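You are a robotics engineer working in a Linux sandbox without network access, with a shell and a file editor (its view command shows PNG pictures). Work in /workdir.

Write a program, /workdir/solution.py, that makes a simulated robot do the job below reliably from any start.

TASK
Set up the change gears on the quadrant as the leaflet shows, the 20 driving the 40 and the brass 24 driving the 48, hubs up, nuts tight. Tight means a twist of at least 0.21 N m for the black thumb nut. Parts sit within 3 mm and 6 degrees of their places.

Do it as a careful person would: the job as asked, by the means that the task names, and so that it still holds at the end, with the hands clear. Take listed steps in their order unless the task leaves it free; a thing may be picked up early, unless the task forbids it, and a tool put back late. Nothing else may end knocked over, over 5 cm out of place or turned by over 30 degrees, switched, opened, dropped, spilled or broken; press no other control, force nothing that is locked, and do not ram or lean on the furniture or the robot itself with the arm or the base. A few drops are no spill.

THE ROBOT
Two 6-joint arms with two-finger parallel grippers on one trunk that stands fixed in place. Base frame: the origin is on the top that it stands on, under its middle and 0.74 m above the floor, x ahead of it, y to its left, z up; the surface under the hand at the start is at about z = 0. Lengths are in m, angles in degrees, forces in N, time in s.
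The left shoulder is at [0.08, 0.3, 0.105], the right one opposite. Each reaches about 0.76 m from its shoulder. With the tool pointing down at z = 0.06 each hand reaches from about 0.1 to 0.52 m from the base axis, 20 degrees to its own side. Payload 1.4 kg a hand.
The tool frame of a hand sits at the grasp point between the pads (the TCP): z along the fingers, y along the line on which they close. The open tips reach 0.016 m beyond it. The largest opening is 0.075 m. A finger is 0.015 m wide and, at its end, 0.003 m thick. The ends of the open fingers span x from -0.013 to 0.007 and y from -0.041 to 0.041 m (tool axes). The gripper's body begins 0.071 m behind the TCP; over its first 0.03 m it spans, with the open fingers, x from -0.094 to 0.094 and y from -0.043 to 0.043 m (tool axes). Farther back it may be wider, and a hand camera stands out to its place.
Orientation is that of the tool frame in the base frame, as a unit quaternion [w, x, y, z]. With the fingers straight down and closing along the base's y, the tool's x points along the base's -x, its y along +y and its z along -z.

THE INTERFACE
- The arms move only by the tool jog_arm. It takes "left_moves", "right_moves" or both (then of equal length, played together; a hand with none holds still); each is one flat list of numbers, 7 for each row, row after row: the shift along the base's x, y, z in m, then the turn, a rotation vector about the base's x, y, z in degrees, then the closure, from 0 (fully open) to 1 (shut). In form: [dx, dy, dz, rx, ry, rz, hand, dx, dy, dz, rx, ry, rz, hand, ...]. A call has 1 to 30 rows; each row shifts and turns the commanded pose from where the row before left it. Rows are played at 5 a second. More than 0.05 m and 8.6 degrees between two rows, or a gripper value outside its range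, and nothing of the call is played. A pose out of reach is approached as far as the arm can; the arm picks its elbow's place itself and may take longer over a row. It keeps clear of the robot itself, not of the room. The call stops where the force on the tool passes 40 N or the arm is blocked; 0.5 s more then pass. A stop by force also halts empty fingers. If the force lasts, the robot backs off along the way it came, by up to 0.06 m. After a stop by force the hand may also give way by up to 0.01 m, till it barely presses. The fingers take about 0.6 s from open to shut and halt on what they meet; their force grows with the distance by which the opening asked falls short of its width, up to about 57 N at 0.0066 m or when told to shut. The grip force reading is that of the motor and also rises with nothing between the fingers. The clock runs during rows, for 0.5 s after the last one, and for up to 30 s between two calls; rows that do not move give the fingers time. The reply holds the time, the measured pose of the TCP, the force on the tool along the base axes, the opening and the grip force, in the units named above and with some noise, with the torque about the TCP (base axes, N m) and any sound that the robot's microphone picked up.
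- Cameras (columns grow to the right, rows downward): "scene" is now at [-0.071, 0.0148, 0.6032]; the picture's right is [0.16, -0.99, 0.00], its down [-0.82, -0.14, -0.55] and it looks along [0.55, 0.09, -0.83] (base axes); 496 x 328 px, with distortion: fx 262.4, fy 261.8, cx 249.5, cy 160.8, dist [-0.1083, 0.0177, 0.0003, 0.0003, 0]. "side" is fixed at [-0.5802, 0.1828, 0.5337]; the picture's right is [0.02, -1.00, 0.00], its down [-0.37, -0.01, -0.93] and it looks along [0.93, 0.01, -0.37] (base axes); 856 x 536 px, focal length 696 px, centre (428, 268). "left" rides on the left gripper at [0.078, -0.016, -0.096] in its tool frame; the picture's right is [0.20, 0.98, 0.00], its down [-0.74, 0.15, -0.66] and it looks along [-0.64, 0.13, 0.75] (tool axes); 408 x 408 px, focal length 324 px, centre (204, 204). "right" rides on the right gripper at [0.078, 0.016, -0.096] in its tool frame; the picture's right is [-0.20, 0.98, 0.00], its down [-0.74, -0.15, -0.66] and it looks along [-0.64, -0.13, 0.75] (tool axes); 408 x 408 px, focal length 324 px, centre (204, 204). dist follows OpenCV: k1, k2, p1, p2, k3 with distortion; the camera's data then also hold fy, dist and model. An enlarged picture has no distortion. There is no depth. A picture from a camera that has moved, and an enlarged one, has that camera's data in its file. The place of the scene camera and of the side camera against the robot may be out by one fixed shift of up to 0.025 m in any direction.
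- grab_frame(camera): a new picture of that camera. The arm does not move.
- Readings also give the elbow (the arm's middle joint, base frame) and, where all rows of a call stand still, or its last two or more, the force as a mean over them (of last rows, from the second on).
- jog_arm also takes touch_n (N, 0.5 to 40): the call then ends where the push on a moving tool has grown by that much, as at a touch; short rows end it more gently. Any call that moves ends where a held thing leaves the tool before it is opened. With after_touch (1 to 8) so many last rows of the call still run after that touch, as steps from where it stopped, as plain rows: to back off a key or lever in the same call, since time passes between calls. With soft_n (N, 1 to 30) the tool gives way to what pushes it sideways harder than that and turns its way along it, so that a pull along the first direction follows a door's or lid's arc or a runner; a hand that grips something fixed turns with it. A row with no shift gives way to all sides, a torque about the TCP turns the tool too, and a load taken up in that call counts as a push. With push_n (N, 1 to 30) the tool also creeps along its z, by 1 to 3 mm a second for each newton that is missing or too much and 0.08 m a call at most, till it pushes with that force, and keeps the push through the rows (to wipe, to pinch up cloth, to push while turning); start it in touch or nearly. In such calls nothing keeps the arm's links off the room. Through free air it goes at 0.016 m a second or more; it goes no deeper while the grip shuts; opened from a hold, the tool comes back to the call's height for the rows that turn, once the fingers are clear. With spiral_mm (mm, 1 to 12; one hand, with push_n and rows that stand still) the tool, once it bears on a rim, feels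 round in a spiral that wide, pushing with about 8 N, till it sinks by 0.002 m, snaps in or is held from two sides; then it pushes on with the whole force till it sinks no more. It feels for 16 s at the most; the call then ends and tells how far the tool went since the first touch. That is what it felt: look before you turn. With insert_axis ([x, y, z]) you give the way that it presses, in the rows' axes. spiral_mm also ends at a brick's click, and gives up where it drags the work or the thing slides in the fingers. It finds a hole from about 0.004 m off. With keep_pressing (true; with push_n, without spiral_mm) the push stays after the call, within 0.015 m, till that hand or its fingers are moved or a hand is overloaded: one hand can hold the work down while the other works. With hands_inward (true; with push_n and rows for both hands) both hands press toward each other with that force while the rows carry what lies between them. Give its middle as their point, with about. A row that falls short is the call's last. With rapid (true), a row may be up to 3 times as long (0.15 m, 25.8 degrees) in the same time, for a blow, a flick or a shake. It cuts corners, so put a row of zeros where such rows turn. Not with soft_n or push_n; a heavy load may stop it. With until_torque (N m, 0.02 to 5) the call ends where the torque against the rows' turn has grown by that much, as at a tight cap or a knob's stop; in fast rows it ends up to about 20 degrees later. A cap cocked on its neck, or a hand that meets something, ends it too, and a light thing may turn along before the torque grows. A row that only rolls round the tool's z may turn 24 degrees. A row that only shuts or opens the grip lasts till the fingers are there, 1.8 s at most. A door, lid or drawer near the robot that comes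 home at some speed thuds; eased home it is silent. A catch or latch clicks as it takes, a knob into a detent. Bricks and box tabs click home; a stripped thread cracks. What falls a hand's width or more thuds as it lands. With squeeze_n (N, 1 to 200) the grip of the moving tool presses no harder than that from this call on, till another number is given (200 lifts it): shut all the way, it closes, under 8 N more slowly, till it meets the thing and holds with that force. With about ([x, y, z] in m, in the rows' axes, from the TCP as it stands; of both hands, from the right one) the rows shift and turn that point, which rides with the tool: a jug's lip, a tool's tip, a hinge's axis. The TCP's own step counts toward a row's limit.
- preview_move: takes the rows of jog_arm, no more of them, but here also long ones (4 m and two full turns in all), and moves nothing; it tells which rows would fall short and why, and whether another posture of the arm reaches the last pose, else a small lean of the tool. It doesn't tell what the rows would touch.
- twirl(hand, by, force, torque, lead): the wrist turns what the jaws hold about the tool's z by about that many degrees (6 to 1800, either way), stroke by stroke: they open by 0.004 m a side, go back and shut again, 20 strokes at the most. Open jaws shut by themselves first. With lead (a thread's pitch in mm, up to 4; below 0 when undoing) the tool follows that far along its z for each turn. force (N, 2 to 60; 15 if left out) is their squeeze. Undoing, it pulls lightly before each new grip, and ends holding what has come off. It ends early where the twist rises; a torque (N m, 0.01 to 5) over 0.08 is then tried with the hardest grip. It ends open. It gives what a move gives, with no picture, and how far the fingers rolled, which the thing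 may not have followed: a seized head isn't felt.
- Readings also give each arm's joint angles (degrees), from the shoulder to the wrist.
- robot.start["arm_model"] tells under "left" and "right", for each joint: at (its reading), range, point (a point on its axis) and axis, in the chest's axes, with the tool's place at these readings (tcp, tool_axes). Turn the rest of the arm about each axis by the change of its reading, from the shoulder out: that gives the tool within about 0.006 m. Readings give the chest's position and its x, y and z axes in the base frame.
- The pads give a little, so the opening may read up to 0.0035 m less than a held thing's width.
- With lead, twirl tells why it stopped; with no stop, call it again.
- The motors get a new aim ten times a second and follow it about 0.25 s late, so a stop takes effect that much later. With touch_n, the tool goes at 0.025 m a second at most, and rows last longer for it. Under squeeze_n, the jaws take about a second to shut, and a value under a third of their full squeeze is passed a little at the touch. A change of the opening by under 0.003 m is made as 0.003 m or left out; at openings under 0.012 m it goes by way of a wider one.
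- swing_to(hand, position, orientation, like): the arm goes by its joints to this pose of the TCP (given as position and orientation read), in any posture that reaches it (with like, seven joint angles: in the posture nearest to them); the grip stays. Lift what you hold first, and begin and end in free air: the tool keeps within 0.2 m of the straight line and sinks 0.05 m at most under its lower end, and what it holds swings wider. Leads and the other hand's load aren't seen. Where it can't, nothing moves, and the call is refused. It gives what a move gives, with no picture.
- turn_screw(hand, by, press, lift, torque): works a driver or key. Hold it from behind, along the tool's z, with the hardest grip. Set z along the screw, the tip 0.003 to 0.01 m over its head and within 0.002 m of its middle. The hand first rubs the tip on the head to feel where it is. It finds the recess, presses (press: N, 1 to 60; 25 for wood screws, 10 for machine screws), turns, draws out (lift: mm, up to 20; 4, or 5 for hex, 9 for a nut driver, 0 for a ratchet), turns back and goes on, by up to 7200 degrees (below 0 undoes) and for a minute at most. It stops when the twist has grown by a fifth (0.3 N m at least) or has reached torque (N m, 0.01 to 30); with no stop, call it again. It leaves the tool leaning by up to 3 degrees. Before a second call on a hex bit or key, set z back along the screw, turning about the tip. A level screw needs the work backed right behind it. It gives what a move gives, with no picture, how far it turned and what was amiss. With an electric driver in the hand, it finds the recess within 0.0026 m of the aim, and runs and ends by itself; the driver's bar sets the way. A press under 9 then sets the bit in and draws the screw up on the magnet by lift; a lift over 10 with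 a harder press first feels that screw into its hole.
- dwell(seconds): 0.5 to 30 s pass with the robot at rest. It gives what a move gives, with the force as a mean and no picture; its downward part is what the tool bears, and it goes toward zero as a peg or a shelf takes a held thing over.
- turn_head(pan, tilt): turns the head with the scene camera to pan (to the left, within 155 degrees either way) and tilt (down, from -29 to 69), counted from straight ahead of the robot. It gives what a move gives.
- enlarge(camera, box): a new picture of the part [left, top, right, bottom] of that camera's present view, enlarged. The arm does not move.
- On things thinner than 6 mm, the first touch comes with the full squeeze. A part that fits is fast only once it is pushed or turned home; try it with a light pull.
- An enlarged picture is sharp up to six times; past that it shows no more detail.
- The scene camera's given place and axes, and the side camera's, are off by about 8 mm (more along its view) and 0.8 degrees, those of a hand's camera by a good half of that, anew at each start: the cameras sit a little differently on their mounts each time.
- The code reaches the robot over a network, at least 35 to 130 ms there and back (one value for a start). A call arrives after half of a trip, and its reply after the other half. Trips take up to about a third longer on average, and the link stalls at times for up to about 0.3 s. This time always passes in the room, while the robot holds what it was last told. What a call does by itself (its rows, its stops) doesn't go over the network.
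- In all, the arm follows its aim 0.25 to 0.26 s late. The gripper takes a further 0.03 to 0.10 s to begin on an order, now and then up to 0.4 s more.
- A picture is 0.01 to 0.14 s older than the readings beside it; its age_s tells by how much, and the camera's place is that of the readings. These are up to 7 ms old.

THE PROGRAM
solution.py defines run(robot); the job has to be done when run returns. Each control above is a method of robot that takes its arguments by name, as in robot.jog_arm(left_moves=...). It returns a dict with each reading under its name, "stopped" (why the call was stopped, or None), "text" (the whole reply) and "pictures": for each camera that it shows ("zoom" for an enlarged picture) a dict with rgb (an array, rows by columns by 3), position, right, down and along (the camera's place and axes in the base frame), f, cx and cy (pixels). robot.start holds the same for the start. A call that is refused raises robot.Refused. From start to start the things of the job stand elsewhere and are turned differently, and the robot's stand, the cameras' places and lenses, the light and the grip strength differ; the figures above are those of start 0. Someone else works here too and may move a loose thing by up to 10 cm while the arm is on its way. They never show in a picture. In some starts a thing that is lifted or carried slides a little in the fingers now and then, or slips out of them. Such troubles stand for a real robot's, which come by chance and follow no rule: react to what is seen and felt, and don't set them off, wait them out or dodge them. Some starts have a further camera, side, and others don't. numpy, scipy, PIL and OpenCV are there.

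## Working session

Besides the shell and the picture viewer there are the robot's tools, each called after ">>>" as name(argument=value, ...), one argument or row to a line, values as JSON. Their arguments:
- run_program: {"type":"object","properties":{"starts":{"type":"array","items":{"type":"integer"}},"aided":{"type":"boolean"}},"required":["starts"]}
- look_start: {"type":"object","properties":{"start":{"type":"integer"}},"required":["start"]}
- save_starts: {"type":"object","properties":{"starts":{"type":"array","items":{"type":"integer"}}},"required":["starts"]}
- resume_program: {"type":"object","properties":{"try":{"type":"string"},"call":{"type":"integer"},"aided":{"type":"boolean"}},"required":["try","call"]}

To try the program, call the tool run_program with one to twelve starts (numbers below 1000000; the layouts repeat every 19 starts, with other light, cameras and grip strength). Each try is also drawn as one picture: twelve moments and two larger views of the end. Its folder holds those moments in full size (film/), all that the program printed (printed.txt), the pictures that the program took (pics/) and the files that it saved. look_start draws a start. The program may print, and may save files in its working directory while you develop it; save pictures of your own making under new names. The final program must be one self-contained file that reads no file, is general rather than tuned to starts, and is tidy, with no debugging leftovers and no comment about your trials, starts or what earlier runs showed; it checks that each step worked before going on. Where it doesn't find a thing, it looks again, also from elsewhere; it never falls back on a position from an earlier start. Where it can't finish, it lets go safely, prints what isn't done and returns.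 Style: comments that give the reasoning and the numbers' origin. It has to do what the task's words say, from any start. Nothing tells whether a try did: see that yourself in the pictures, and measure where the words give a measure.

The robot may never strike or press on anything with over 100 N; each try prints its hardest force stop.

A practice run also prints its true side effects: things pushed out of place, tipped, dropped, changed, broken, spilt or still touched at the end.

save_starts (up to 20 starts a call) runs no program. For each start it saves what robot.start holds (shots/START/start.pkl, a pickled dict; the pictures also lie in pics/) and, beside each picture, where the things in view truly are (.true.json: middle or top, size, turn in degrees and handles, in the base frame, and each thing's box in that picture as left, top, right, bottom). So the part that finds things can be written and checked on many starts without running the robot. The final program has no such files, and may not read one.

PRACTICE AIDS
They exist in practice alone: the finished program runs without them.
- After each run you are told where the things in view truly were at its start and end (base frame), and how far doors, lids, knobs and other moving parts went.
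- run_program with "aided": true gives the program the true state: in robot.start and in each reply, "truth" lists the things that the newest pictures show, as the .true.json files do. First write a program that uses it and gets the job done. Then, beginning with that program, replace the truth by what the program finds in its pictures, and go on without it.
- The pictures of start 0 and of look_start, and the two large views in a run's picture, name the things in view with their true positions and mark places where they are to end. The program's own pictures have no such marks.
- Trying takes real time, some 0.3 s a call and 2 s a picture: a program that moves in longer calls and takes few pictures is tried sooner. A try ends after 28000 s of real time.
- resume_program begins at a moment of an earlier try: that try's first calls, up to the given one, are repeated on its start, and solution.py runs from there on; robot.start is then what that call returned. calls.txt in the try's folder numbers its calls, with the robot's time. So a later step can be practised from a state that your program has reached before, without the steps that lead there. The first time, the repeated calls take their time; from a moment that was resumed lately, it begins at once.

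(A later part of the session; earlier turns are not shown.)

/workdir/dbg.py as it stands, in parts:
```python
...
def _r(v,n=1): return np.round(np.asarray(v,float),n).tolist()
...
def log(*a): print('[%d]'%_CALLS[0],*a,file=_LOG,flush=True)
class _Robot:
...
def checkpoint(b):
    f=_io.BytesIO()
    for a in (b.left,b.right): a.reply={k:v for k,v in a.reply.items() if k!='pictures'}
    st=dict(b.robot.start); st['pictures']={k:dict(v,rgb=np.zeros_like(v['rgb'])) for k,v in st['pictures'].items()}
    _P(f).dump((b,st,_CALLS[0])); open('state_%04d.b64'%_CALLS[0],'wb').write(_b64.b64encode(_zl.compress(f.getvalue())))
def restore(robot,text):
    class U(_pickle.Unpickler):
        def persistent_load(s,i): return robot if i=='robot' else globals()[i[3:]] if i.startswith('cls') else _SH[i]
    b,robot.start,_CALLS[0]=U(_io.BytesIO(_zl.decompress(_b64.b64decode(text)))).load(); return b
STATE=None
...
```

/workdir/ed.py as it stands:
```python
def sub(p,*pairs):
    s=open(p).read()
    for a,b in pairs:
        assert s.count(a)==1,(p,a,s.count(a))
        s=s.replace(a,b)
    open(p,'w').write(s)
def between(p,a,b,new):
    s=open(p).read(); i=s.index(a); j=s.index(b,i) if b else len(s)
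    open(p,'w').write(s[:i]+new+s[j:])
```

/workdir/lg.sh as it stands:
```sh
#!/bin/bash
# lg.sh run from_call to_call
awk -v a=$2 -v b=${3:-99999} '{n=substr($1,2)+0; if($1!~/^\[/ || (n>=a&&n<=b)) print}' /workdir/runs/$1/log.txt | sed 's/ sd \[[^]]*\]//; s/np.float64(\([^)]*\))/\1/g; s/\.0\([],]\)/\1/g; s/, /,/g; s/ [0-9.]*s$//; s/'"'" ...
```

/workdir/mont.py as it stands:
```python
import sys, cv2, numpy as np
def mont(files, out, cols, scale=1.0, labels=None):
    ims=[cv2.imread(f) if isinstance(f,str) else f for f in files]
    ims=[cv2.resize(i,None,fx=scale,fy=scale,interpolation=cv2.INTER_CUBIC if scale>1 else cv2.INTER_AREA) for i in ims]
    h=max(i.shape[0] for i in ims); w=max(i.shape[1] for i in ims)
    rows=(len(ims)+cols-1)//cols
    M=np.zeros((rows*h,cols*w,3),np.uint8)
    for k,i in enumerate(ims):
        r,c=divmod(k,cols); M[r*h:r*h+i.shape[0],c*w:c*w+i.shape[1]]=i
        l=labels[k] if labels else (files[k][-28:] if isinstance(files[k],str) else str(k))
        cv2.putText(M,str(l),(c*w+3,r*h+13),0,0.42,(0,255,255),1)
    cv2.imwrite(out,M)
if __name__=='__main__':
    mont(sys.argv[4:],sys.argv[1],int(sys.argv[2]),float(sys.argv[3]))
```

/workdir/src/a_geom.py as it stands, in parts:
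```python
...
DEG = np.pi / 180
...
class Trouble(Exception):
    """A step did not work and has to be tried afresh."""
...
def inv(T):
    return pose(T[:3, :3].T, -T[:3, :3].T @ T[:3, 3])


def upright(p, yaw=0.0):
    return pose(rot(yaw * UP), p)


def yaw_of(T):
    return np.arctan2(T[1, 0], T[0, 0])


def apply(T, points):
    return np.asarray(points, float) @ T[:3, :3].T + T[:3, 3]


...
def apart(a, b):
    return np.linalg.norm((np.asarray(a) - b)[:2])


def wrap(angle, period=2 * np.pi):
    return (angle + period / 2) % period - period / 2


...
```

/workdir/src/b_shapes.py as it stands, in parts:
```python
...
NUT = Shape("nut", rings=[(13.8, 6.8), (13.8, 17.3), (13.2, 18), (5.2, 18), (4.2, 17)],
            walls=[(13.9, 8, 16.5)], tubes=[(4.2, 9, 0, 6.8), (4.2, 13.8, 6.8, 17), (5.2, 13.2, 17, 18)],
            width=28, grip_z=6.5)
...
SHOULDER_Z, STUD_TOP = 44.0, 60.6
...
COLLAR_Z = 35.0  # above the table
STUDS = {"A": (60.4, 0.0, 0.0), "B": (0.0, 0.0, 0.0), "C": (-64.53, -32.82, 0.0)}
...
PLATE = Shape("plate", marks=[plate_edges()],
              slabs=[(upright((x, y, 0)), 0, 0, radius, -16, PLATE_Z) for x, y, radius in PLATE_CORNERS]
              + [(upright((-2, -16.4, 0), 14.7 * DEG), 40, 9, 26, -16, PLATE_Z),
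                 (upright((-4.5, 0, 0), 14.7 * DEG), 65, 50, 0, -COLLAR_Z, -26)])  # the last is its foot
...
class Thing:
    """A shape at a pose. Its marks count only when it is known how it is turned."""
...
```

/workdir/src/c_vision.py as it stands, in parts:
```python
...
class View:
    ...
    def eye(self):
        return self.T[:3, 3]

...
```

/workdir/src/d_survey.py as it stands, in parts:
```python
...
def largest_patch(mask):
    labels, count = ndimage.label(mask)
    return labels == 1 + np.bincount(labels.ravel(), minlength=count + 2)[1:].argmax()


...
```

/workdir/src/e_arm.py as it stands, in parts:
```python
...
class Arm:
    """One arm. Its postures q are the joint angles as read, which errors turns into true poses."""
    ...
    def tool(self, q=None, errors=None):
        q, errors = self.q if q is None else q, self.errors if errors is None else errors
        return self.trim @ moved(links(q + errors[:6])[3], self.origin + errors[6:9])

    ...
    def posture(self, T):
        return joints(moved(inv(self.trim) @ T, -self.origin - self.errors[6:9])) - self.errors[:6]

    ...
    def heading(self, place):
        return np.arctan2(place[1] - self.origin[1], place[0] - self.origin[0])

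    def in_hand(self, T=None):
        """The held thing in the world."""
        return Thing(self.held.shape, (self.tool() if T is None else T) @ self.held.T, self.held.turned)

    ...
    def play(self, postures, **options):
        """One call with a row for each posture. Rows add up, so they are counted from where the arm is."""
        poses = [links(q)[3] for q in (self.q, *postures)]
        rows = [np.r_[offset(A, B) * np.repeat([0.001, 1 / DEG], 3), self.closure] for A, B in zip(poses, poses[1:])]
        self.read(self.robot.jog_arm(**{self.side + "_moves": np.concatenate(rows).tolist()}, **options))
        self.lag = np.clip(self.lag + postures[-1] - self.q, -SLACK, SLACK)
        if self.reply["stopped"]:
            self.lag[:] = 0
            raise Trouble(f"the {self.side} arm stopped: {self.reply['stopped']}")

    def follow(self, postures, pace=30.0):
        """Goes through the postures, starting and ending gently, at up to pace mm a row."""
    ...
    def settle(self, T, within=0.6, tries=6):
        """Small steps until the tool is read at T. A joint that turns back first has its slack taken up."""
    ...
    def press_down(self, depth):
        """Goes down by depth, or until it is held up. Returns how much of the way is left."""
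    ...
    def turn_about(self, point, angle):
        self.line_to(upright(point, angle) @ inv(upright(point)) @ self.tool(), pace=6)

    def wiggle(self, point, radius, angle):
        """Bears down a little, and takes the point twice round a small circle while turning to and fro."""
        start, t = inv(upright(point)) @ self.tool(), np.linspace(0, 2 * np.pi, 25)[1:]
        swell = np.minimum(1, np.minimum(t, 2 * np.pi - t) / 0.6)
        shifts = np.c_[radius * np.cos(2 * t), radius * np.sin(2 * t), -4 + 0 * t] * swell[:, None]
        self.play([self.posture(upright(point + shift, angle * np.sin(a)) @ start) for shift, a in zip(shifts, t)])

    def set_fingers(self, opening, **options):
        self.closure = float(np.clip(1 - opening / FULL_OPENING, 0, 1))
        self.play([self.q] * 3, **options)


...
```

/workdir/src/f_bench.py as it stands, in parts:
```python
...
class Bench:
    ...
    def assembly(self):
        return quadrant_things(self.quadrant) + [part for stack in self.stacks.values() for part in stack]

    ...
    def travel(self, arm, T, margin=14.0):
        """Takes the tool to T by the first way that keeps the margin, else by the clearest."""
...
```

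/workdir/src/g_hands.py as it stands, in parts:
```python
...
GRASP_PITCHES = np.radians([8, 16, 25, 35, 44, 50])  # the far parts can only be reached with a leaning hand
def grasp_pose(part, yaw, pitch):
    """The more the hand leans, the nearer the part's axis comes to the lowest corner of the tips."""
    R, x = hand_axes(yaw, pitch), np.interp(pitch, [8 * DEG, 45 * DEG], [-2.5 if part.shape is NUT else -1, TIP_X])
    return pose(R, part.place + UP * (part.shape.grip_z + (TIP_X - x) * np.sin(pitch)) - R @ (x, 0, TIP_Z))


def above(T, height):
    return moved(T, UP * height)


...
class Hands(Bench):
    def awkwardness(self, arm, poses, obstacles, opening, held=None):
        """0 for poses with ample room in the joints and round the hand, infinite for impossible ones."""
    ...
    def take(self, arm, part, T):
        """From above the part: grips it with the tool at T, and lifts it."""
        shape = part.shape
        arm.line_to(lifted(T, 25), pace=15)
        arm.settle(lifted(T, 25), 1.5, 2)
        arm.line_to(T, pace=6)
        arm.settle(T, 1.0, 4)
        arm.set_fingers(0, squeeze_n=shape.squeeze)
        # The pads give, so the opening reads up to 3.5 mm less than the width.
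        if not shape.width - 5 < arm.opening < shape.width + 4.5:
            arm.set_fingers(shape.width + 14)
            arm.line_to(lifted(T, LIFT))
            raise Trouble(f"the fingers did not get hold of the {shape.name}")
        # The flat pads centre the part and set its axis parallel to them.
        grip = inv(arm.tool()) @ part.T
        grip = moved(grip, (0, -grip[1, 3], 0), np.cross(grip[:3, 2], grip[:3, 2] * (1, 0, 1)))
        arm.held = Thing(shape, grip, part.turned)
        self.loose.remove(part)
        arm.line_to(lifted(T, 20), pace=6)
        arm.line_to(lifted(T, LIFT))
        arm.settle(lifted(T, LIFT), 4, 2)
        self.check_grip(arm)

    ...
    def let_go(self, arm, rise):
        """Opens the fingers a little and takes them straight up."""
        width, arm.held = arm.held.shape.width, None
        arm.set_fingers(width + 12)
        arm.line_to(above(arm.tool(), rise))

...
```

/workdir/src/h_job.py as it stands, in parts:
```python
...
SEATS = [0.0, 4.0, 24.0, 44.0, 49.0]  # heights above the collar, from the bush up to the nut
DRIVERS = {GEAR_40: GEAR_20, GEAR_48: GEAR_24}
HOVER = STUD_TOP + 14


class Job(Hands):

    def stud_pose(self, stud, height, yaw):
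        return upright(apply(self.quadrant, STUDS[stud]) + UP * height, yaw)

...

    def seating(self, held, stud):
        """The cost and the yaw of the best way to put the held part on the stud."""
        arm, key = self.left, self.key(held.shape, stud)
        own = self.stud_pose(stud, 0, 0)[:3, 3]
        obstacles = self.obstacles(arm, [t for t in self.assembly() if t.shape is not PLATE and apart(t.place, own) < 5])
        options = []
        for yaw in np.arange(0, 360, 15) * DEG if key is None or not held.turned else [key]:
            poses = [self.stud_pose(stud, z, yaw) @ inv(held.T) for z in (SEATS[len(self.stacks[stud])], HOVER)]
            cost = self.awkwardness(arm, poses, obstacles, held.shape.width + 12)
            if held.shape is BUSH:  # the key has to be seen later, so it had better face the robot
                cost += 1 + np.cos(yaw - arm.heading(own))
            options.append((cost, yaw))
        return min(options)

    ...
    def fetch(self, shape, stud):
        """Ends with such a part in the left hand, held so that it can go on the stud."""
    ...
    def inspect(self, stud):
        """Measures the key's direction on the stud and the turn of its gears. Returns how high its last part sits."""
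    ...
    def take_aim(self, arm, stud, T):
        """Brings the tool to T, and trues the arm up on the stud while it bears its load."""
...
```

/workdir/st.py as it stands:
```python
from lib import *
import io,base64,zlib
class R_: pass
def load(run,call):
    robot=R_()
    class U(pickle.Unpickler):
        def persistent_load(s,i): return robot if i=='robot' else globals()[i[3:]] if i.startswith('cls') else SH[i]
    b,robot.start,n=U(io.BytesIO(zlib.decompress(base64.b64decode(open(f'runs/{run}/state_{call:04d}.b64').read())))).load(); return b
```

```bash
cd /workdir && grep -l STOPPED runs/*/log.txt; for r in $(grep -l STOPPED runs/*/log.txt); do grep -B6 -A12 STOPPED $r | sed 's/ sd \[[^]]*\]//; s/np.float64(\([^)]*\))/\1/g'| cut -c1-170; echo; done; python3 - <<'E'
import pickle
q=pickle.load(open('my/q0.pkl','rb')); print(type(q), len(q)); 
try: print(list(q.items())[:2])
except Exception as e: print(q[:2])
E
head -30 p1.py p2.py
```

```text
runs/015_start0/log.txt
runs/016_start0/log.txt
[137] ===== bush C
[137] plan -> ('bush', [318.9, 408.0, 0.0], 0, False, 'left', 'direct', True, 'q', [27.0, 12.0, 112.0, 53.0, -4.0, -45.0], 'pitch', 8)
[142]   v26 bush share 0.58 [-0.2, -1.1, 0.9, 0.8, 0.2, 0.0] rng -0.1 0.1s
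[142]   key -96.0 best -96 0.56 rival 0.27 az -2
[142] examine -> ('trim', [2.8, -0.7, -1.7])
[142] plan -> ('bush', [318.9, 408.0, 0.0], -96, True, 'left', 'direct', True, 'q', [28.0, 11.0, 112.0, 53.0, -4.0, -45.0], 'pitch', 8)
[152] STOPPED jog_arm stopped in row 6 (left hand): the held thing left the tool; the commanded pose is now the measured one
[152] take TROUBLE the left arm stopped: stopped in row 6 (left hand): the held thing left the tool; the commanded pose is now the measured one
[152] TROUBLE the left arm stopped: stopped in row 6 (left hand): the held thing left the tool; the commanded pose is now the measured one
[152] mount ('bush', 'C')
[154] take_aim TROUBLE the bush is not seen in the hand
[154] mount TROUBLE the bush is not seen in the hand
[154] TROUBLE the bush is not seen in the hand
[175] take_stock -> [('was', 161.0, -98.0), ('was', 199.0, -68.0), ('was', 237.0, -38.0), ('nut', 281.0, 19.0), ('48-', 320.0, -101.0), ('spa', 443.0, 30.0), ('nut', 245.
[175] TROUBLE no bush was found
[175] plan -> ('bush', [317.2, 409.5, 0.0], 0, False, 'left', 'direct', True, 'q', [28.0, 12.0, 112.0, 53.0, -4.0, -45.0], 'pitch', 8)
[180]   v28 bush share 0.58 [0.0, -1.0, 1.1, 0.8, 0.3, 0.0] rng -0.2 0.1s
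[180]   key -99.0 best -99 0.59 rival 0.25 az -5
[180] examine -> ('trim', [1.5, 0.3, -1.4])

[731]   v22 plate share 0.49 [1.4, 0.0, 0.6, 0.1, -0.3, -0.1] rng 0.0 0.7s
[731] take_aim -> ([-1.2, 0.1, -0.6, -0.1, 0.3, 0.1], 'q', [-15.0, 29.0, 66.0, 80.0, 1.0, -4.0])
[740] press_down -> ('depth 15.0 left 14.1', [413.1, 178.2, 99.3], [-3.6, 1.0, -2.3])
[741] wiggle -> ([413.1, 178.3, 98.5], [-1.8, 1.1, -1.0])
[745] press_down -> ('depth 10.0 left 6.0', [411.4, 177.6, 94.5], [-2.7, 0.7, -1.5])
[745] q6 -3.2146905131813948 [-15.0, 28.0, 71.0, 76.0, 1.0, -3.0]
[746] STOPPED jog_arm stopped in row 11 (left hand): the held thing left the tool; the commanded pose is now the measured one
[746] back ('yaw miss 1.2', [7.0, 19.0, 58.6], 'Mz -0.02 j6 0.02 F [2.0, 0.0, 0.0]')
[746] q [-12.0, 26.0, 74.0, 80.0, -11.0, -77.0]
[747] Traceback (most recent call last):
  File "solution.py", line 1734, in run
    xy,grip,mid,z=start_nut(b,'A'); arm.held=None
                  ~~~~~~~~~^^^^^^^
  File "solution.py", line 1722, in start_nut
    log('fwd',arc(arm,xy,grip,z-2,z-3,mid+80*DEG,mid-80*DEG,7)); log('q',_r(arm.q/DEG,0))
              ~~~^^^^^^^^^^^^^^^^^^^^^^^^^^^^^^^^^^^^^^^^^^^^^
  File "solution.py", line 1708, in arc
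    try: arm.play(ps,**opt)
         ~~~~~~~~^^^^^^^^^^

<class 'tuple'> 2
([array([[-4.66324413e-01,  8.83585454e-01, -4.26413781e-02,
         2.96469545e+01],
       [ 6.48106098e-01,  3.74060021e-01,  6.63353290e-01,
        -5.95586362e+01],
       [ 6.02079753e-01,  2.81701696e-01, -7.47090440e-01,
         2.09669814e+02],
       [ 0.00000000e+00,  0.00000000e+00,  0.00000000e+00,
         1.00000000e+00]]), array([[-1.73877680e-01,  9.83781440e-01, -4.40525958e-02,
         2.49813451e+01],
       [ 6.84945363e-01,  1.52958686e-01,  7.12357699e-01,
        -6.24731074e+01],
       [ 7.07542510e-01,  9.36894827e-02, -7.00432636e-01,
         2.16794132e+02],
       [ 0.00000000e+00,  0.00000000e+00,  0.00000000e+00,
         1.00000000e+00]]), array([[ 9.35047585e-01, -3.54358021e-01, -1.07892284e-02,
        -1.81203189e+01],
       [-1.82405596e-01, -5.06965380e-01,  8.42445430e-01,
        -5.07430649e+01],
       [-3.03997060e-01, -7.85758549e-01, -5.38673640e-01,
         2.32399741e+02],
       [ 0.00000000e+00,  0.00000000e+00,  0.00000000e+00,
         1.00000000e+00]]), array([[ 9.53187255e-01,  3.02254621e-01,  8.72932407e-03,
        -1.28222566e+01],
       [ 1.92859497e-01, -6.29927588e-01,  7.52327354e-01,
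        -6.93138842e+01],
       [ 2.32893261e-01, -7.15425313e-01, -6.58731623e-01,
         2.65450499e+02],
       [ 0.00000000e+00,  0.00000000e+00,  0.00000000e+00,
         1.00000000e+00]]), array([[-4.88706119e-01,  8.64778080e-01, -1.15434838e-01,
         3.29831765e+01],
       [ 4.16344671e-01,  3.47440538e-01,  8.40203659e-01,
        -5.92114234e+01],
       [ 7.66696449e-01,  3.62551989e-01, -5.29842062e-01,
         2.15704681e+02],
       [ 0.00000000e+00,  0.00000000e+00,  0.00000000e+00,
         1.00000000e+00]]), array([[-3.74148809e-02,  9.96180412e-01, -7.88968576e-02,
         2.53773748e+01],
       [ 5.77904814e-01,  8.59803664e-02,  8.11562322e-01,
        -7.19892432e+01],
       [ 8.15246069e-01, -1.52303662e-02, -5.78914401e-01,
         2.47073660e+02],
       [ 0.00000000e+00,  0.00000000e+00,  0.00000000e+00,
         1.00000000e+00]]), array([[ 9.48026190e-01, -3.17197968e-01,  2.51354640e-02,
        -1.86251929e+01],
       [-2.27918968e-01, -6.21820251e-01,  7.49261316e-01,
        -4.75026029e+01],
       [-2.22034427e-01, -7.16048200e-01, -6.61797317e-01,
         2.24607496e+02],
       [ 0.00000000e+00,  0.00000000e+00,  0.00000000e+00,
         1.00000000e+00]]), array([[ 9.64930661e-01, -2.62504244e-01, -5.84228892e-04,
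        -1.78624212e+01],
       [-1.58531750e-01, -5.84512625e-01,  7.95746615e-01,
        -5.15288724e+01],
       [-2.09228353e-01, -7.67747688e-01, -6.05629411e-01,
         2.62015592e+02],
       [ 0.00000000e+00,  0.00000000e+00,  0.00000000e+00,
         1.00000000e+00]]), array([[ 6.12032810e-01,  7.90354331e-01, -2.74931233e-02,
         1.76575568e+00],
       [ 5.10244126e-01, -3.68083346e-01,  7.77280890e-01,
        -7.22444807e+01],
       [ 6.04207557e-01, -4.89749612e-01, -6.28552739e-01,
         2.33338487e+02],
       [ 0.00000000e+00,  0.00000000e+00,  0.00000000e+00,
         1.00000000e+00]]), array([[ 9.98845331e-01, -4.43947029e-02, -1.83606747e-02,
        -1.97258546e+01],
       [-5.06695186e-03, -4.77401310e-01,  8.78670766e-01,
        -5.92770116e+01],
       [-4.77737378e-02, -8.77563160e-01, -4.77075015e-01,
         2.38533035e+02],
       [ 0.00000000e+00,  0.00000000e+00,  0.00000000e+00,
         1.00000000e+00]]), array([[ 9.90334934e-01,  1.38696449e-01, -1.19101782e-04,
        -1.75347434e+01],
       [ 8.02210344e-02, -5.72101712e-01,  8.16250095e-01,
        -6.34451225e+01],
       [ 1.13142851e-01, -8.08370538e-01, -5.77698683e-01,
         2.49819053e+02],
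       [ 0.00000000e+00,  0.00000000e+00,  0.00000000e+00,
         1.00000000e+00]]), array([[-3.43609047e-01,  9.37238596e-01, -5.93012427e-02,
         2.77349989e+01],
       [ 6.39414107e-01,  2.79734730e-01,  7.16169031e-01,
        -6.30899696e+01],
       [ 6.87809874e-01,  2.08164107e-01, -6.95402963e-01,
         2.22942278e+02],
       [ 0.00000000e+00,  0.00000000e+00,  0.00000000e+00,
         1.00000000e+00]]), array([[-1.46371259e-01,  9.80763611e-01, -1.29144083e-01,
         2.85241301e+01],
       [ 3.97361807e-01,  1.77847161e-01,  9.00263285e-01,
        -6.46318717e+01],
       [ 9.05913378e-01,  8.04557439e-02, -4.15749713e-01,
         2.21441536e+02],
       [ 0.00000000e+00,  0.00000000e+00,  0.00000000e+00,
         1.00000000e+00]]), array([[ 9.16026224e-01, -3.95096322e-01,  6.92448699e-02,
        -1.80524083e+01],
       [-3.50701760e-01, -7.05077989e-01,  6.16338629e-01,
        -4.54249392e+01],
       [-1.94690092e-01, -5.88866645e-01, -7.84430904e-01,
         2.23143307e+02],
       [ 0.00000000e+00,  0.00000000e+00,  0.00000000e+00,
         1.00000000e+00]]), array([[ 9.96842374e-02,  9.92088286e-01, -7.63143809e-02,
         1.90121573e+01],
       [ 5.59629985e-01,  7.51554958e-03,  8.28708511e-01,
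        -6.45447048e+01],
       [ 8.22725551e-01, -1.25316992e-01, -5.54453171e-01,
         1.99114817e+02],
       [ 0.00000000e+00,  0.00000000e+00,  0.00000000e+00,
         1.00000000e+00]]), array([[-2.71550548e-01,  9.58009414e-01, -9.20774818e-02,
         2.90326790e+01],
       [ 5.37953161e-01,  2.30419977e-01,  8.10871772e-01,
        -6.65494950e+01],
       [ 7.98039282e-01,  1.70659302e-01, -5.77934863e-01,
         2.40886488e+02],
       [ 0.00000000e+00,  0.00000000e+00,  0.00000000e+00,
         1.00000000e+00]]), array([[ 7.77449223e-01,  6.28385983e-01, -2.65285143e-02,
        -3.30298700e+00],
       [ 3.63769937e-01, -4.14852782e-01,  8.34007555e-01,
        -6.49766537e+01],
       [ 5.13073230e-01, -6.58048802e-01, -5.51114903e-01,
         2.04681018e+02],
       [ 0.00000000e+00,  0.00000000e+00,  0.00000000e+00,
         1.00000000e+00]]), array([[ 4.51546579e-01,  8.87293850e-01, -9.38898858e-02,
         1.22442624e+01],
       [ 4.23180497e-01, -1.20333077e-01,  8.98019052e-01,
        -7.23177864e+01],
       [ 7.85508723e-01, -4.45229799e-01, -4.29821442e-01,
         2.23778032e+02],
       [ 0.00000000e+00,  0.00000000e+00,  0.00000000e+00,
         1.00000000e+00]]), array([[ 8.60020999e-01,  5.10136763e-01,  1.11518432e-02,
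        -7.00691487e+00],
       [ 3.33706976e-01, -5.78849200e-01,  7.44025039e-01,
        -6.03896651e+01],
       [ 3.86009761e-01, -6.36155710e-01, -6.68058664e-01,
         2.02097351e+02],
       [ 0.00000000e+00,  0.00000000e+00,  0.00000000e+00,
         1.00000000e+00]]), array([[-5.08599997e-01,  8.51448982e-01, -1.27908850e-01,
         3.57421631e+01],
       [ 3.77625432e-01,  3.54097894e-01,  8.55578000e-01,
        -6.16121938e+01],
       [ 7.73773272e-01,  3.86845334e-01, -5.01622977e-01,
         2.41089792e+02],
       [ 0.00000000e+00,  0.00000000e+00,  0.00000000e+00,
         1.00000000e+00]]), array([[ 7.08564274e-03,  9.97266200e-01, -7.35521643e-02,
         2.58808919e+01],
       [ 5.86507541e-01,  5.54291983e-02,  8.08044868e-01,
        -7.31508111e+01],
       [ 8.09912772e-01, -4.88644163e-02, -5.84511395e-01,
         2.50704642e+02],
       [ 0.00000000e+00,  0.00000000e+00,  0.00000000e+00,
         1.00000000e+00]]), array([[ 3.55420726e-01,  9.32463652e-01, -6.47120132e-02,
         1.34259404e+01],
       [ 5.08351862e-01, -1.34738136e-01,  8.50543367e-01,
        -6.91396319e+01],
       [ 7.84381598e-01, -3.35197213e-01, -5.21908360e-01,
         2.08190593e+02],
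       [ 0.00000000e+00,  0.00000000e+00,  0.00000000e+00,
         1.00000000e+00]])], {'ab': 60, 'cx': np.float64(-63.98603059168881), 'cy': np.float64(-32.655452732933455), 'rc': np.float64(14.885099803743836), 'zc': np.float64(-0.7507806348553467), 'zb': np.float64(-0.750701408072507), 'rs': np.float64(5.947340090546126), 'zs': np.float64(43.385948687508126), 'rt': np.float64(3.9535427419384352), 'zt': np.float64(60.02942949581792), 'rtt': np.float64(2.902739070153891)})
==> p1.py <==
from fit0 import *
from mont import mont
O=np.zeros(3)
def seg(a,b,n=6):
    a=np.array(a,float);b=np.array(b,float); t=np.linspace(.1,.9,n)[:,None]; return a+(b-a)*t,np.tile(b-a,(n,1))
def cat(P,sol): return np.vstack([p[0] for p in P]),np.vstack([p[1] for p in P]),sol
def bush(d,eye,k):
    P=[ring(13,d['zf'],O),ring(13,d['zf0'],O),ring(d['ro']+0.05,d['zf1'],O,32),wall(d['ro'],6,41,O,eye,20),ring(d['ro'],d['zo'],O),ring(d['ro2'],44,O),ring(d['ri2'],44,O),ring(d['ri'],d['zi'],O)]
    return cat(P,[([(d['ri'],0),(13,0),(13,d['zf']),(d['ro'],d['zf']),(d['ro'],d['zo']),(d['ro2'],44),(d['ri2'],44),(d['ri'],d['zi'])],O)])
def spacer(d,eye,k):
    P=[ring(16,d['z0'],O),wall(16,2,18,O,eye,14),ring(16,d['zo'],O),ring(d['ro2'],20,O),ring(d['ri2'],20,O),ring(d['ri'],d['zi'],O),ring(d['ri'],d['zi0'],O)]
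    return cat(P,[([(d['ri'],d['zi0']),(16,d['z0']),(16,d['zo']),(d['ro2'],20),(d['ri2'],20),(d['ri'],d['zi'])],O)])
def washer(d,eye,k):
    P=[ring(14,d['z0'],O),ring(14,d['zo'],O),ring(d['ro2'],5,O),ring(d['ri2'],5,O),ring(d['ri'],d['zi'],O)]
    return cat(P,[([(d['ri'],0),(14,d['z0']),(14,d['zo']),(d['ro2'],5),(d['ri2'],5),(d['ri'],d['zi'])],O)])
def nut(d,eye,k):
    P=[ring(14,d['z0'],O),wall(14,8,16,O,eye,8),ring(14,d['zo'],O),ring(d['ro2'],18,O),ring(d['ri2'],18,O),ring(d['ri'],d['zi'],O)]
    return cat(P,[([(d['ri'],0),(14,d['z0']),(14,d['zo']),(d['ro2'],18),(d['ri2'],18),(d['ri'],d['zi'])],O)])
def gear(N):
  def m(d,eye,k):
    P=[ring(d['rh']+.05,d['zt'],O),wall(d['rh'],13,19,O,eye,5),ring(d['rh'],d['zo'],O),ring(d['ro2'],20,O),ring(d['ri2'],20,O),ring(d['ri'],d['zi'],O)]
    for i in range(N):
        R=rotv([0,0,np.radians(d['ph'])+i*2*np.pi/N])
        for a,b,n in (((N-2.2,d['w0']),(N,d['w1']),1),((N,d['w1']),(N+2,d['w2']),1),((N-2.2,-d['w0']),(N,-d['w1']),1),((N,-d['w1']),(N+2,-d['w2']),1),((d['rtip']+N,-.5),(d['rtip']+N,.5),1)):
            a=np.r_[a,d['zt']];b=np.r_[b,d['zt']]; P.append(((R@(a+b)/2)[None],(R@(b-a))[None]))
        R=rotv([0,0,np.radians(d['ph'])+(i+.5)*2*np.pi/N]); P.append(((R@[N+d['root'],0,d['zt']])[None],(R@[0,1,0])[None]))
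    for s in (-1,1): P.append(seg([10.5,s*d['kw'],20],[d['kr'],s*d['kw'],20],4))
    P.append(seg([d['kr'],-d['kw'],20],[d['kr'],d['kw'],20],6))
    return cat(P,[([(d['ri'],0),(N-2.5,0),(N-2.5,d['zt']),(d['rh'],d['zt']),(d['rh'],d['zo']),(d['ro2'],20),(d['ri2'],20),(d['ri'],d['zi'])],O)])
  return m

==> p2.py <==
from p1 import *
import sys
def bush2(d,eye,k):
    P=[ring(13,d['zf'],O),ring(d['rf'],d['zf1'],O),ring(13,d['zf0'],O),ring(d['ro']+0.05,d['zf1'],O,32),wall(d['ro'],6,41,O,eye,20),ring(d['ro'],d['zo'],O),ring(d['ro2'],44,O),ring(d['ri2'],44,O),ring(d['ri'],d['zi'],O)]
    if eye[0]>0.3*abs(eye[1]):
      for s in (-1,1):
        P+=[seg([d['kr'],s*d['kw'],5],[d['kr'],s*d['kw'],37],14),seg([d['kr'],s*d['kw'],d['kz']],[9,s*d['kw'],d['kz2']],4)]
      P+=[seg([d['kr'],-2,d['kz']],[d['kr'],2,d['kz']],6),seg([9.05,-2,d['kz2']],[9.05,2,d['kz2']],6)]
    return cat(P,[([(d['ri'],0),(13,0),(13,d['zf']),(d['ro'],d['zf']),(d['ro'],d['zo']),(d['ro2'],44),(d['ri2'],44),(d['ri'],d['zi'])],O)])
def nut2(d,eye,k):
    P=[ring(d['ro'],d['z0'],O),wall(d['rw'],8,16,O,eye,8),ring(d['ro'],d['zo'],O),ring(d['ro2'],18,O),ring(d['ri2'],18,O),ring(d['ri'],d['zi'],O),ring(d['ri'],d['zi0'],O)]
    return cat(P,[([(d['ri'],d['zi0']),(9,1),(9,d['z0']),(d['ro'],d['z0']),(d['ro'],d['zo']),(d['ro2'],18),(d['ri2'],18),(d['ri'],d['zi'])],O)])
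def gear2(N):
  def m(d,eye,k):
    P=[ring(d['rh']+.05,d['zt'],O),wall(d['rh'],13,19,O,eye,5),ring(d['rh'],20-d['c'],O),ring(d['rh']-d['c'],20,O),ring(d['ri2'],20,O),ring(d['ri'],d['zi'],O),ring(d['ri'],1,O)]
    for i in range(N):
        R=rotv([0,0,i*2*np.pi/N]); zt=d['ztt']
        for a,b in (((N-2.2,d['w0']),(N,d['w1'])),((N,d['w1']),(N+2,d['w2'])),((N-2.2,-d['w0']),(N,-d['w1'])),((N,-d['w1']),(N+2,-d['w2'])),((d['rtip']+N,-.5),(d['rtip']+N,.5))):
            a=np.r_[a,zt];b=np.r_[b,zt]; P.append(((R@(a+b)/2)[None],(R@(b-a))[None]))
        R=rotv([0,0,(i+.5)*2*np.pi/N]); P.append(((R@[N+d['root'],0,zt])[None],(R@[0,1,0])[None]))
    for s in (-1,1): P+=[seg([10,s*d['kw'],20],[d['kr'],s*d['kw'],20],4),seg([9.3,s*(d['kw']-1),19],[d['kr']-1,s*(d['kw']-1),19],4)]
    P+=[seg([d['kr'],-d['kw'],20],[d['kr'],d['kw'],20],6),seg([d['kr']-1,1-d['kw'],19],[d['kr']-1,d['kw']-1,19],6)]
    return cat(P,[([(d['ri'],1),(N-2.8,0),(N-2.8,d['zt']),(d['rh'],d['zt']),(d['rh'],19.6),(14.6,20),(d['ri2']+2.5,20),(d['ri']+2.5,d['zi']),(d['ri'],d['zi']-.1)],O)])
  return m
G=dict(rh=15,zt=11,ztt=10.8,c=.4,ri2=10.2,ri=9.2,zi=19,w0=1.65,w1=1.25,w2=.6,rtip=1.85,root=-2.55,kw=3.8,kr=13.3)
MOD={'keyed bush':(bush2,dict(zf=3.5,rf=12.5,zf0=.6,zf1=4,ro=9,zo=43.1,ro2=8.2,ri2=7.2,ri=6.2,zi=43,kr=12,kw=2.25,kz=37.5,kz2=40.5)),'red gear spacer':(spacer,dict(z0=.5,zo=19.5,ro2=15.5,ri2=10.25,ri=9.25,zi=19,zi0=1)),
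'gear washer':(washer,dict(z0=.4,zo=4.5,ro2=13.6,ri2=5,ri=4.3,zi=4.3)),'black thumb nut':(nut2,dict(z0=6.5,ro=13.7,rw=13.9,zo=17.3,ro2=13,ri2=5.1,ri=4.1,zi=17,zi0=1)),
'forty tooth gear':(gear2(40),G),'forty-eight tooth gear':(gear2(48),G),'twenty-four tooth gear':(gear2(24),G),'twenty tooth gear':(gear2(20),G)}
CAL['007_start6']=CAL['006_start6']
def data():
```

```bash
cd /workdir && cp -r src my/src_017 && python3 - <<'E'
from ed import *
# --- arm: stops
sub('src/e_arm.py',
('''        if self.reply["stopped"]:
            self.lag[:] = 0
            raise Trouble(f"the {self.side} arm stopped: {self.reply['stopped']}")
''','''        if self.reply["stopped"]:
            self.lag[:] = 0
            if "until_torque" not in options:
                raise Trouble(f"the {self.side} arm {self.reply['stopped']}")
'''),
('''    def set_fingers(self, opening, **options):''','''    def twist(self):
        """The clockwise torque in N m that the motors put on what is held, their friction included."""
        return self.reply[self.side + "_wrist_torque"][2]

    def set_fingers(self, opening, **options):'''),
('''    def in_hand(self, T=None):''','''    def grips(self, shape):
        """The pads give, so the opening reads up to 3.5 mm less than the width."""
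        return shape.width - 5 < self.opening < shape.width + 4.5

    def in_hand(self, T=None):'''))
sub('src/g_hands.py',
('''        # The pads give, so the opening reads up to 3.5 mm less than the width.
        if not shape.width - 5 < arm.opening < shape.width + 4.5:
''','''        if not arm.grips(shape):
'''))
sub('src/h_job.py',
('''HOVER = STUD_TOP + 14
''','''HOVER = STUD_TOP + 14
THREAD_PITCH = 1.25  # M8
TIGHT = 0.21  # N m
'''),
('''    def seating(self, held, stud):
        """The cost and the yaw of the best way to put the held part on the stud."""
        arm, key = self.left, self.key(held.shape, stud)
        own = self.stud_pose(stud, 0, 0)[:3, 3]
        obstacles = self.obstacles(arm, [t for t in self.assembly() if t.shape is not PLATE and apart(t.place, own) < 5])
        options = []
''','''    def neighbours(self, stud):
        """The obstacles for work on a stud: everything but itself and its parts."""
        own = apply(self.quadrant, STUDS[stud])
        return self.obstacles(self.left, [t for t in self.assembly() if t.shape is not PLATE and apart(t.place, own) < 5])

    def sweep(self, grip, stud, height):
        """A nut's yaws along the widest clockwise stroke that the hand can make when it holds it like grip."""
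        arm, hand, obstacles = self.left, inv(grip), self.neighbours(stud)
        place = self.stud_pose(stud, height, 0)[:3, 3]
        yaws = arm.heading(place) - np.arctan2(-hand[0, 1], hand[1, 1]) + np.arange(91, -92, -7) * DEG
        costs = [self.awkwardness(arm, [upright(place, yaw) @ hand], obstacles, NUT_OPENING) for yaw in yaws]
        return yaws[largest_patch(np.isfinite(costs))]

    def seating(self, held, stud):
        """The cost and the yaw of the best way to put the held part on the stud."""
        arm, key = self.left, self.key(held.shape, stud)
        if held.shape is NUT:  # far from the middle of the pads, a nut rolls out of them when it is turned
            yaws = self.sweep(held.T, stud, HOVER - 4)
            return (6 - len(yaws) / 4.5, yaws[0]) if len(yaws) > 12 and held.T[2, 2] < -np.cos(21 * DEG) else (np.inf, 0.0)
        own, obstacles = apply(self.quadrant, STUDS[stud]), self.neighbours(stud)
        options = []
'''),
('''TIGHT = 0.21  # N m
''','''TIGHT = 0.21  # N m
NUT_OPENING = 46.0  # leaves 9 mm on either side while the hand swings back round a nut
'''))
open('src/h_job.py','a').write('''
    # -- the nuts -----------------------------------------------------------

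    def stroke(self, grip, stud, height, yaws, **options):
        """Turns the hand about the stud through the yaws. Returns the height to which that takes a nut."""
        heights = np.maximum(height + THREAD_PITCH * (yaws - yaws[0]) / (2 * np.pi), SEATS[-1])
        poses = [self.stud_pose(stud, z, yaw) @ inv(grip) for z, yaw in zip(heights[1:], yaws[1:])]
        self.left.play([self.left.posture(T) for T in poses], **options)
        return heights[-1]

    def start_nut(self, stud):
        """Sets the held nut on the thread and turns it, and lets go when a light pull shows that it has caught."""
        arm = self.left

        def height():
            return arm.in_hand().place[2] - COLLAR_Z

        for attempt in range(3):
            yaw = self.seating(arm.held, stud)[1]
            self.take_aim(arm, stud, self.stud_pose(stud, HOVER - 4, yaw) @ inv(arm.held.T))
            T = self.stud_pose(stud, STUD_TOP + 5, yaw) @ inv(arm.held.T)
            arm.line_to(T, pace=6)
            arm.settle(T, 1.0, 4)
            arm.press_down(15)
            arm.wiggle(arm.in_hand().place, 1 + 0.5 * attempt, 0)
            arm.press_down(10)
            yaws = self.sweep(arm.held.T, stud, HOVER - 4)
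            # Aiming 2 mm low keeps the nut bearing on the thread.
            self.stroke(arm.held.T, stud, height() - 2, yaws)
            caught = height()
            # 14 mm take up the arm's slack and pull with about 3 N.
            arm.line_to(above(arm.tool(), 14), pace=4)
            if height() < caught + 3.5 and arm.grips(NUT):
                self.stacks[stud].append(Thing(NUT, self.stud_pose(stud, caught, 0)))
                arm.line_to(above(arm.tool(), -10), pace=4)
                self.let_go(arm, 25)
                return
            arm.line_to(above(arm.tool(), 8))
        raise Trouble(f"the nut does not take the thread of stud {stud}")

    def screw_down(self, stud):
        """Runs the stud's nut down stroke by stroke, and tightens it."""
        arm, nut = self.left, self.stacks[stud][-1]
        height = max(nut.place[2] - COLLAR_Z, SEATS[-1])
        grips = [inv(grasp_pose(Thing(NUT, np.eye(4)), 0, pitch)) for pitch in GRASP_PITCHES[:2]]
        grip = max(grips, key=lambda grip: len(self.sweep(grip, stud, height + 2)))
        yaws = self.sweep(grip, stud, height + 2)
        arm.set_fingers(NUT_OPENING)
        T = self.stud_pose(stud, height, yaws[0]) @ inv(grip)
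        self.travel(arm, above(T, 22))
        arm.settle(above(T, 22), 1.5, 2)
        arm.line_to(T, pace=6)

        def regrip(yaw):
            arm.set_fingers(NUT_OPENING)
            back = np.linspace(yaw + wrap(yaw_of(arm.tool() @ grip) - yaws.mean()) + yaws.mean() - yaw, yaw, 13)
            arm.play([arm.posture(self.stud_pose(stud, height, a) @ inv(grip)) for a in back[1:]], rapid=True)
            arm.settle(self.stud_pose(stud, height, yaw) @ inv(grip), 1.5, 2)
            arm.set_fingers(0, squeeze_n=200)
            if not arm.grips(NUT):
                raise Trouble(f"the fingers missed the nut on stud {stud}")

        idle = []
        for _ in range(30):
            regrip(yaws[0])
            height = self.stroke(grip, stud, height, yaws, until_torque=0.15)
            log('stroke', round(height,1), _r((arm.tool()@grip)[:3,3]-self.stud_pose(stud,0,0)[:3,3]), 'miss %.1f'%(wrap(yaw_of(arm.tool()@grip)-yaws[-1])/DEG), arm.twist(), arm.reply['left_finger_force'], arm.reply['stopped'])
            if arm.reply["stopped"]:
                break
            idle.append(arm.twist())
        height = SEATS[-1]
        peek(self,arm,stud)
        regrip(yaws.mean() + 40 * DEG)
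        y0=yaw_of(arm.tool()@grip)
        for k in range(18):
            arm.turn_about(nut.place, -4 * DEG)
            log('  tighten', k, 'turned %.1f'%(wrap(yaw_of(arm.tool()@grip)-y0)/DEG), _r((arm.tool()@grip)[:3,3]-self.stud_pose(stud,0,0)[:3,3]), arm.twist(), self.robot.dwell(seconds=0.5)['left_wrist_torque'][2], arm.reply['left_ft_force'])
            if k%3==2: peek(self,arm,stud)
            if stud!='A' and arm.twist()>np.median(idle)+0.3: break
        peek(self,arm,stud)
        arm.set_fingers(NUT_OPENING)
        arm.line_to(above(arm.tool(), 25))
        peek(self,arm,stud)
''')
E
cat > exp7.py <<'E'
def peek(b,arm,stud):
    r=b.robot.enlarge(camera='left',box=[130,110,280,260]); log('truth',[(t['centre'],t['yaw'],t['tilt']) for t in r.get('truth',[]) if 'nut' in t['name'] and t['centre'][2]>.05] if isinstance(r.get('truth'),list) else str(r.get('truth'))[:300])
_lt=Arm.line_to
def line_to(s,*c,**k):
    a=s.tool()[:3,3]; _lt(s,*c,**k)
    if abs(c[-1][2,3]-a[2]-14)<.01: log('  pull',_r(s.tool()[:3,3]-a),s.reply['left_ft_force'])
Arm.line_to=line_to
def run(robot):
    robot=_Robot(robot)
    try:
        b=restore(robot,STATE); arm=b.left
        for stud in 'AB':
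            log('=====',stud); checkpoint(b)
            b.fetch(NUT,stud); b.start_nut(stud); b.inspect(stud); b.screw_down(stud); b.inspect(stud)
        checkpoint(b)
    except Exception: log(_tb.format_exc()); print(_tb.format_exc()[-200:])
    _pickle.dump(_VIEWS,open('views.pkl','wb'))
E
./rs.sh 017_start0 710 exp7.py; python3 - <<'E'
from st import *
b=load('017_start0',710)
for stud in 'ABC':
  for p in GRASP_PITCHES[:3]:
    g=inv(grasp_pose(Thing(NUT,np.eye(4)),0,p)); print(stud,round(p/DEG),[len(b.sweep(g,stud,h)) for h in (49,60,70)], b.seating(Thing(NUT,g),stud))
E
```

```text
A 8 [27, 27, 26] (0.22222222222222232, np.float64(1.2558052063130636))
A 16 [27, 27, 26] (0.44444444444444464, np.float64(1.2558052063130636))
A 25 [26, 26, 24] (inf, 0.0)
B 8 [27, 27, 27] (0.0, np.float64(1.1202871106753136))
B 16 [27, 27, 27] (0.0, np.float64(1.1202871106753136))
B 25 [27, 27, 26] (inf, 0.0)
C 8 [27, 27, 27] (0.0, np.float64(0.9053210720800774))
C 16 [27, 27, 27] (0.0, np.float64(0.9053210720800774))
C 25 [27, 27, 26] (inf, 0.0)
```

>>> resume_program(
  try="017_start0",
  call=710,
  aided=true,
)

```text
start 0: the program ran to its end; ended at 1893 s after 281 calls; force stops 0; side effects: none; picture: runs/018_start0/film.png
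truly, at the start (base frame, m): keyed bush middle [0.324, 0.422, 0.022], turned -97.0 degrees; gear washer middle [0.242, -0.023, 0.023], turned -142.0 degrees; keyed bush middle [0.4, 0.309, 0.022], turned 38.0 degrees; gear washer middle [0.204, -0.053, 0.023], turned -142.0 degrees; keyed bush middle [0.333, 0.273, 0.022], turned 61.0 degrees; gear washer middle [0.167, -0.083, 0.023], turned -142.0 degrees; twenty tooth gear middle [0.574, 0.445, 0.01], turned 73.0 degrees; forty tooth gear middle [0.496, 0.365, 0.01], turned 119.0 degrees; twenty-four tooth gear middle [0.517, 0.132, 0.01], turned 42.0 degrees; forty-eight tooth gear middle [0.325, -0.085, 0.01], turned -126.0 degrees; red gear spacer middle [0.179, -0.182, 0.01], turned -141.0 degrees; red gear spacer middle [0.449, 0.045, 0.01], turned -76.0 degrees; black thumb nut middle [0.287, 0.034, 0.009], turned 21.0 degrees; black thumb nut middle [0.395, -0.002, 0.009], turned -144.0 degrees; black thumb nut middle [0.252, -0.162, 0.009], turned 41.0 degrees; peg strip middle [0.204, -0.053, 0.012], turned -142.0 degrees
truly, at the end (base frame, m): keyed bush middle [0.328, 0.102, 0.056], turned 148.0 degrees; gear washer middle [0.421, 0.193, 0.081], turned -53.0 degrees; gear washer middle [0.368, 0.163, 0.081], turned -22.0 degrees; gear washer middle [0.328, 0.102, 0.081], turned -96.0 degrees; twenty tooth gear middle [0.42, 0.193, 0.048], turned 129.0 degrees; forty tooth gear middle [0.368, 0.163, 0.048], turned 102.0 degrees; twenty-four tooth gear middle [0.368, 0.163, 0.068], turned 99.0 degrees; forty-eight tooth gear middle [0.328, 0.102, 0.068], turned 152.0 degrees; red gear spacer middle [0.42, 0.193, 0.068], turned 131.0 degrees; black thumb nut middle [0.42, 0.193, 0.093], turned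 83.0 degrees; black thumb nut middle [0.368, 0.163, 0.093], turned -48.0 degrees; black thumb nut middle [0.252, -0.162, 0.009], turned 41.0 degrees; peg strip middle [0.204, -0.052, 0.012], turned -141.0 degrees; gear leaflet middle [0.6, -0.059, 0.133], turned -136.0 degrees; thirty-two tooth gear middle [0.686, 0.276, 0.01], turned -132.0 degrees
```

```bash
cd /workdir; W=170 ./lg.sh 018_start0 710 | grep -v ' v[0-9]* '
```

```text
[710] ===== A
[710] plan -> (nut,[281.5,19.3,0],0,False,left,direct,True,q,[-50,23,101,55,8,52],pitch,8)
[715] examine -> (trim,[1,0.5,-5.5])
[715] plan -> (nut,[281.5,19.3,0],0,False,left,direct,True,q,[-50,23,100,56,8,52],pitch,8)
[726] take -> (opening,27.3,held,[-1.6,-0.3,19.8],tilt,7.7)
[730] take_aim -> ([-0.2,-1.1,-0.4,-0,-0.4,0.1],q,[-13,26,72,84,-7,-85])
[738] press_down -> (depth 15.0 left 13.3,[414.7,177.4,98],[-2.5,0.5,-1.2])
[739] wiggle -> ([414.8,177.4,98],[-2.7,-0.2,0.5])
[743] press_down -> (depth 10.0 left 9.8,[414.9,177,97.8],[-1.9,0,1.6])
[745]   pull [-0.4,-0.2,0.4] [-1.5,1,-5.1]
[752] inspect -> (A,7.4,[130.6,129.3,130.4,90.1,-0])
[761] stroke 55.8 [-1.1,-1.9,54.7] miss 0.2 0.04 58.0 None
[766] stroke 55.1 [-0.9,-1.2,55.5] miss 0.3 0.07 57.3 None
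[771] stroke 54.5 [-1.3,-1.7,55.5] miss 0.7 0.03 56.9 None
[777] stroke 53.9 [-1.4,-3.2,53.5] miss -0.1 0.0 56.9 None
[783] stroke 53.2 [-1.2,-2.2,53.2] miss 0.5 0.03 56.9 None
[788] stroke 52.6 [-1.2,-2.4,52.6] miss 0.5 0.03 57.3 None
[792] stroke 52.0 [-1.4,-2.3,52.4] miss 0.3 0.05 57.1 None
[798] stroke 51.3 [-1.6,-2.6,51.8] miss 0.3 0.04 56.8 None
[803] stroke 50.7 [-1.3,-3,50.8] miss 0.2 0.08 56.7 None
[808] stroke 50.1 [-1.1,-2.3,50.4] miss 0.3 0.06 57.5 None
[812] stroke 49.4 [-0.7,-1.2,49.2] miss 0.3 0.04 56.9 None
[817] STOPPED jog_arm stopped in row 13 (left hand): the torque grew by the amount asked; the commanded pose is now the measured one
[817] stroke 49.0 [0.1,-1.2,50.1] miss 102.0 -0.08 56.8 stopped in row 13 (left hand): the torque grew by the amount asked; the commanded pose is now the measured one
[818] truth [([0.42,0.193,0.093],109,0)]
[824]   tighten 0 turned -2.2 [-0.1,-0.5,49.1] 0.19 0.15 [2.6,-2.4,0.8]
[826]   tighten 1 turned -5.7 [-0.1,-0.5,49.3] 0.21 0.28 [3.3,-2.9,1.1]
[828]   tighten 2 turned -9.1 [-0.3,-1,49.3] 0.3 0.28 [0.7,-2.1,0.2]
[829] truth [([0.42,0.193,0.093],100,0)]
[831]   tighten 3 turned -12.8 [-0.3,-1.3,49.3] 0.39 0.39 [1.1,-2.8,0]
[833]   tighten 4 turned -15.9 [-0.2,-0.7,49.2] 0.5 0.42 [-0.9,-2.8,-1.1]
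[835]   tighten 5 turned -19.6 [-0.3,-1,49.3] 0.59 0.51 [-0.1,-1.4,-0.3]
[836] truth [([0.42,0.193,0.093],91,0)]
[838]   tighten 6 turned -23.8 [0.3,-1.5,49.2] 0.57 0.52 [1.8,-2.9,0.1]
[840]   tighten 7 turned -28.6 [1.3,-1.6,48.8] 0.49 0.43 [1.5,-2.9,0.8]
[842]   tighten 8 turned -31.4 [1.7,-1.9,48.8] 0.61 0.52 [-0.8,-1.8,-0.6]
[843] truth [([0.42,0.193,0.093],89,0)]
[845]   tighten 9 turned -35.3 [1.2,-1.5,49.4] 0.63 0.58 [-0.9,-2,0.4]
[847]   tighten 10 turned -39.1 [1.3,-2,49.5] 0.62 0.59 [-0.1,-2.3,-0.3]
[849]   tighten 11 turned -44.5 [2.3,-2,49.1] 0.5 0.41 [-3.6,0,0.1]
[850] truth [([0.42,0.193,0.093],87,0)]
[852]   tighten 12 turned -48.4 [2.7,-2.8,49.1] 0.47 0.44 [-2.3,-2.3,0]
[854]   tighten 13 turned -51.7 [2.2,-2.9,49.1] 0.59 0.52 [-1.7,-0.5,0.4]
[856]   tighten 14 turned -55.4 [2.2,-3.9,49.4] 0.63 0.6 [-0.6,-1.7,-0.9]
[857] truth [([0.42,0.193,0.093],85,0)]
[859]   tighten 15 turned -59.5 [1.9,-3.9,49.3] 0.61 0.58 [1.5,-2.8,1.2]
[861]   tighten 16 turned -63.9 [2.2,-3.8,49.3] 0.53 0.48 [-1.8,-1.6,-0.1]
[863]   tighten 17 turned -67.4 [1.3,-4.2,49.3] 0.64 0.57 [-2.6,-1.1,0.7]
[864] truth [([0.42,0.193,0.093],83,0)]
[865] truth [([0.42,0.193,0.093],83,0)]
[868] truth [([0.42,0.193,0.093],83,0)]
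[872] inspect -> (A,1.2,[130.6,129.3,130.4,90.1,-0])
[872] ===== B
[872] plan -> (nut,[389.7,-17,0],0,False,left,direct,True,q,[-41,47,62,66,2,4],pitch,8)
[877] examine -> (trim,[2.1,1,-5.5])
[877] plan -> (nut,[389.7,-17,0],0,False,left,direct,True,q,[-41,47,61,67,2,3],pitch,8)
[888] take -> (opening,27.3,held,[-1.8,-0.3,21.7],tilt,7.5)
[892] take_aim -> ([-0,-0.4,-1,0.1,-0.3,-0.1],q,[-20,16,85,81,-7,-84])
[900] press_down -> (depth 15.0 left 8.1,[360.3,145.8,93.2],[-2.8,1.2,-1.7])
[901] wiggle -> ([360.5,145.6,93.1],[-1.6,0.8,-0.1])
[905] press_down -> (depth 10.0 left 9.6,[360.9,146.2,92.7],[-1.1,0,1.2])
[907]   pull [-0.2,0.4,0.4] [-1,0.5,-4]
[914] inspect -> (B,7.2,[99,102,98.8,119.8,-0])
[921] stroke 55.5 [-1,-1.6,54.6] miss 0.6 0.07 57.3 None
[926] stroke 54.9 [-1.4,-1.9,55] miss 0.2 0.02 57.3 None
[931] stroke 54.3 [-2.3,-3.8,53.8] miss 0.1 0.02 56.8 None
[937] stroke 53.6 [-1.5,-2.6,53.5] miss 0.1 0.05 57.3 None
[943] stroke 53.0 [-2.1,-2.9,53.2] miss 0.4 0.04 57.3 None
[949] stroke 52.4 [-2,-3.3,52.8] miss 0.1 0.07 56.8 None
[955] stroke 51.7 [-1.9,-3.5,52.1] miss 0.1 0.06 57.1 None
[961] stroke 51.1 [-1.4,-2.6,51] miss -0.1 0.06 56.9 None
[965] stroke 50.5 [-1.4,-2,50] miss 0.2 0.04 57.3 None
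[970] stroke 49.8 [-1.6,-2.7,49.6] miss 0.2 0.04 57.1 None
[975] STOPPED jog_arm stopped in row 25 (left hand): the torque grew by the amount asked; the commanded pose is now the measured one
[975] stroke 49.2 [-1,-3.9,49.2] miss 17.4 -0.08 56.9 stopped in row 25 (left hand): the torque grew by the amount asked; the commanded pose is now the measured one
[976] truth [([0.42,0.193,0.093],83,0),([0.368,0.163,0.093],-43,0)]
[981]   tighten 0 turned -2.2 [-0.8,-0.8,48.1] 0.2 0.13 [0.3,-1.5,1.2]
[983]   tighten 1 turned -5.5 [-0.8,-1.3,48] 0.36 0.25 [-2,-0.6,-0.2]
[984] truth [([0.42,0.193,0.093],83,0),([0.368,0.163,0.093],-48,0)]
[987] truth [([0.42,0.193,0.093],83,0),([0.368,0.163,0.093],-48,0)]
[991] inspect -> (B,0.2,[99,102,98.8,119.8,-0])
```

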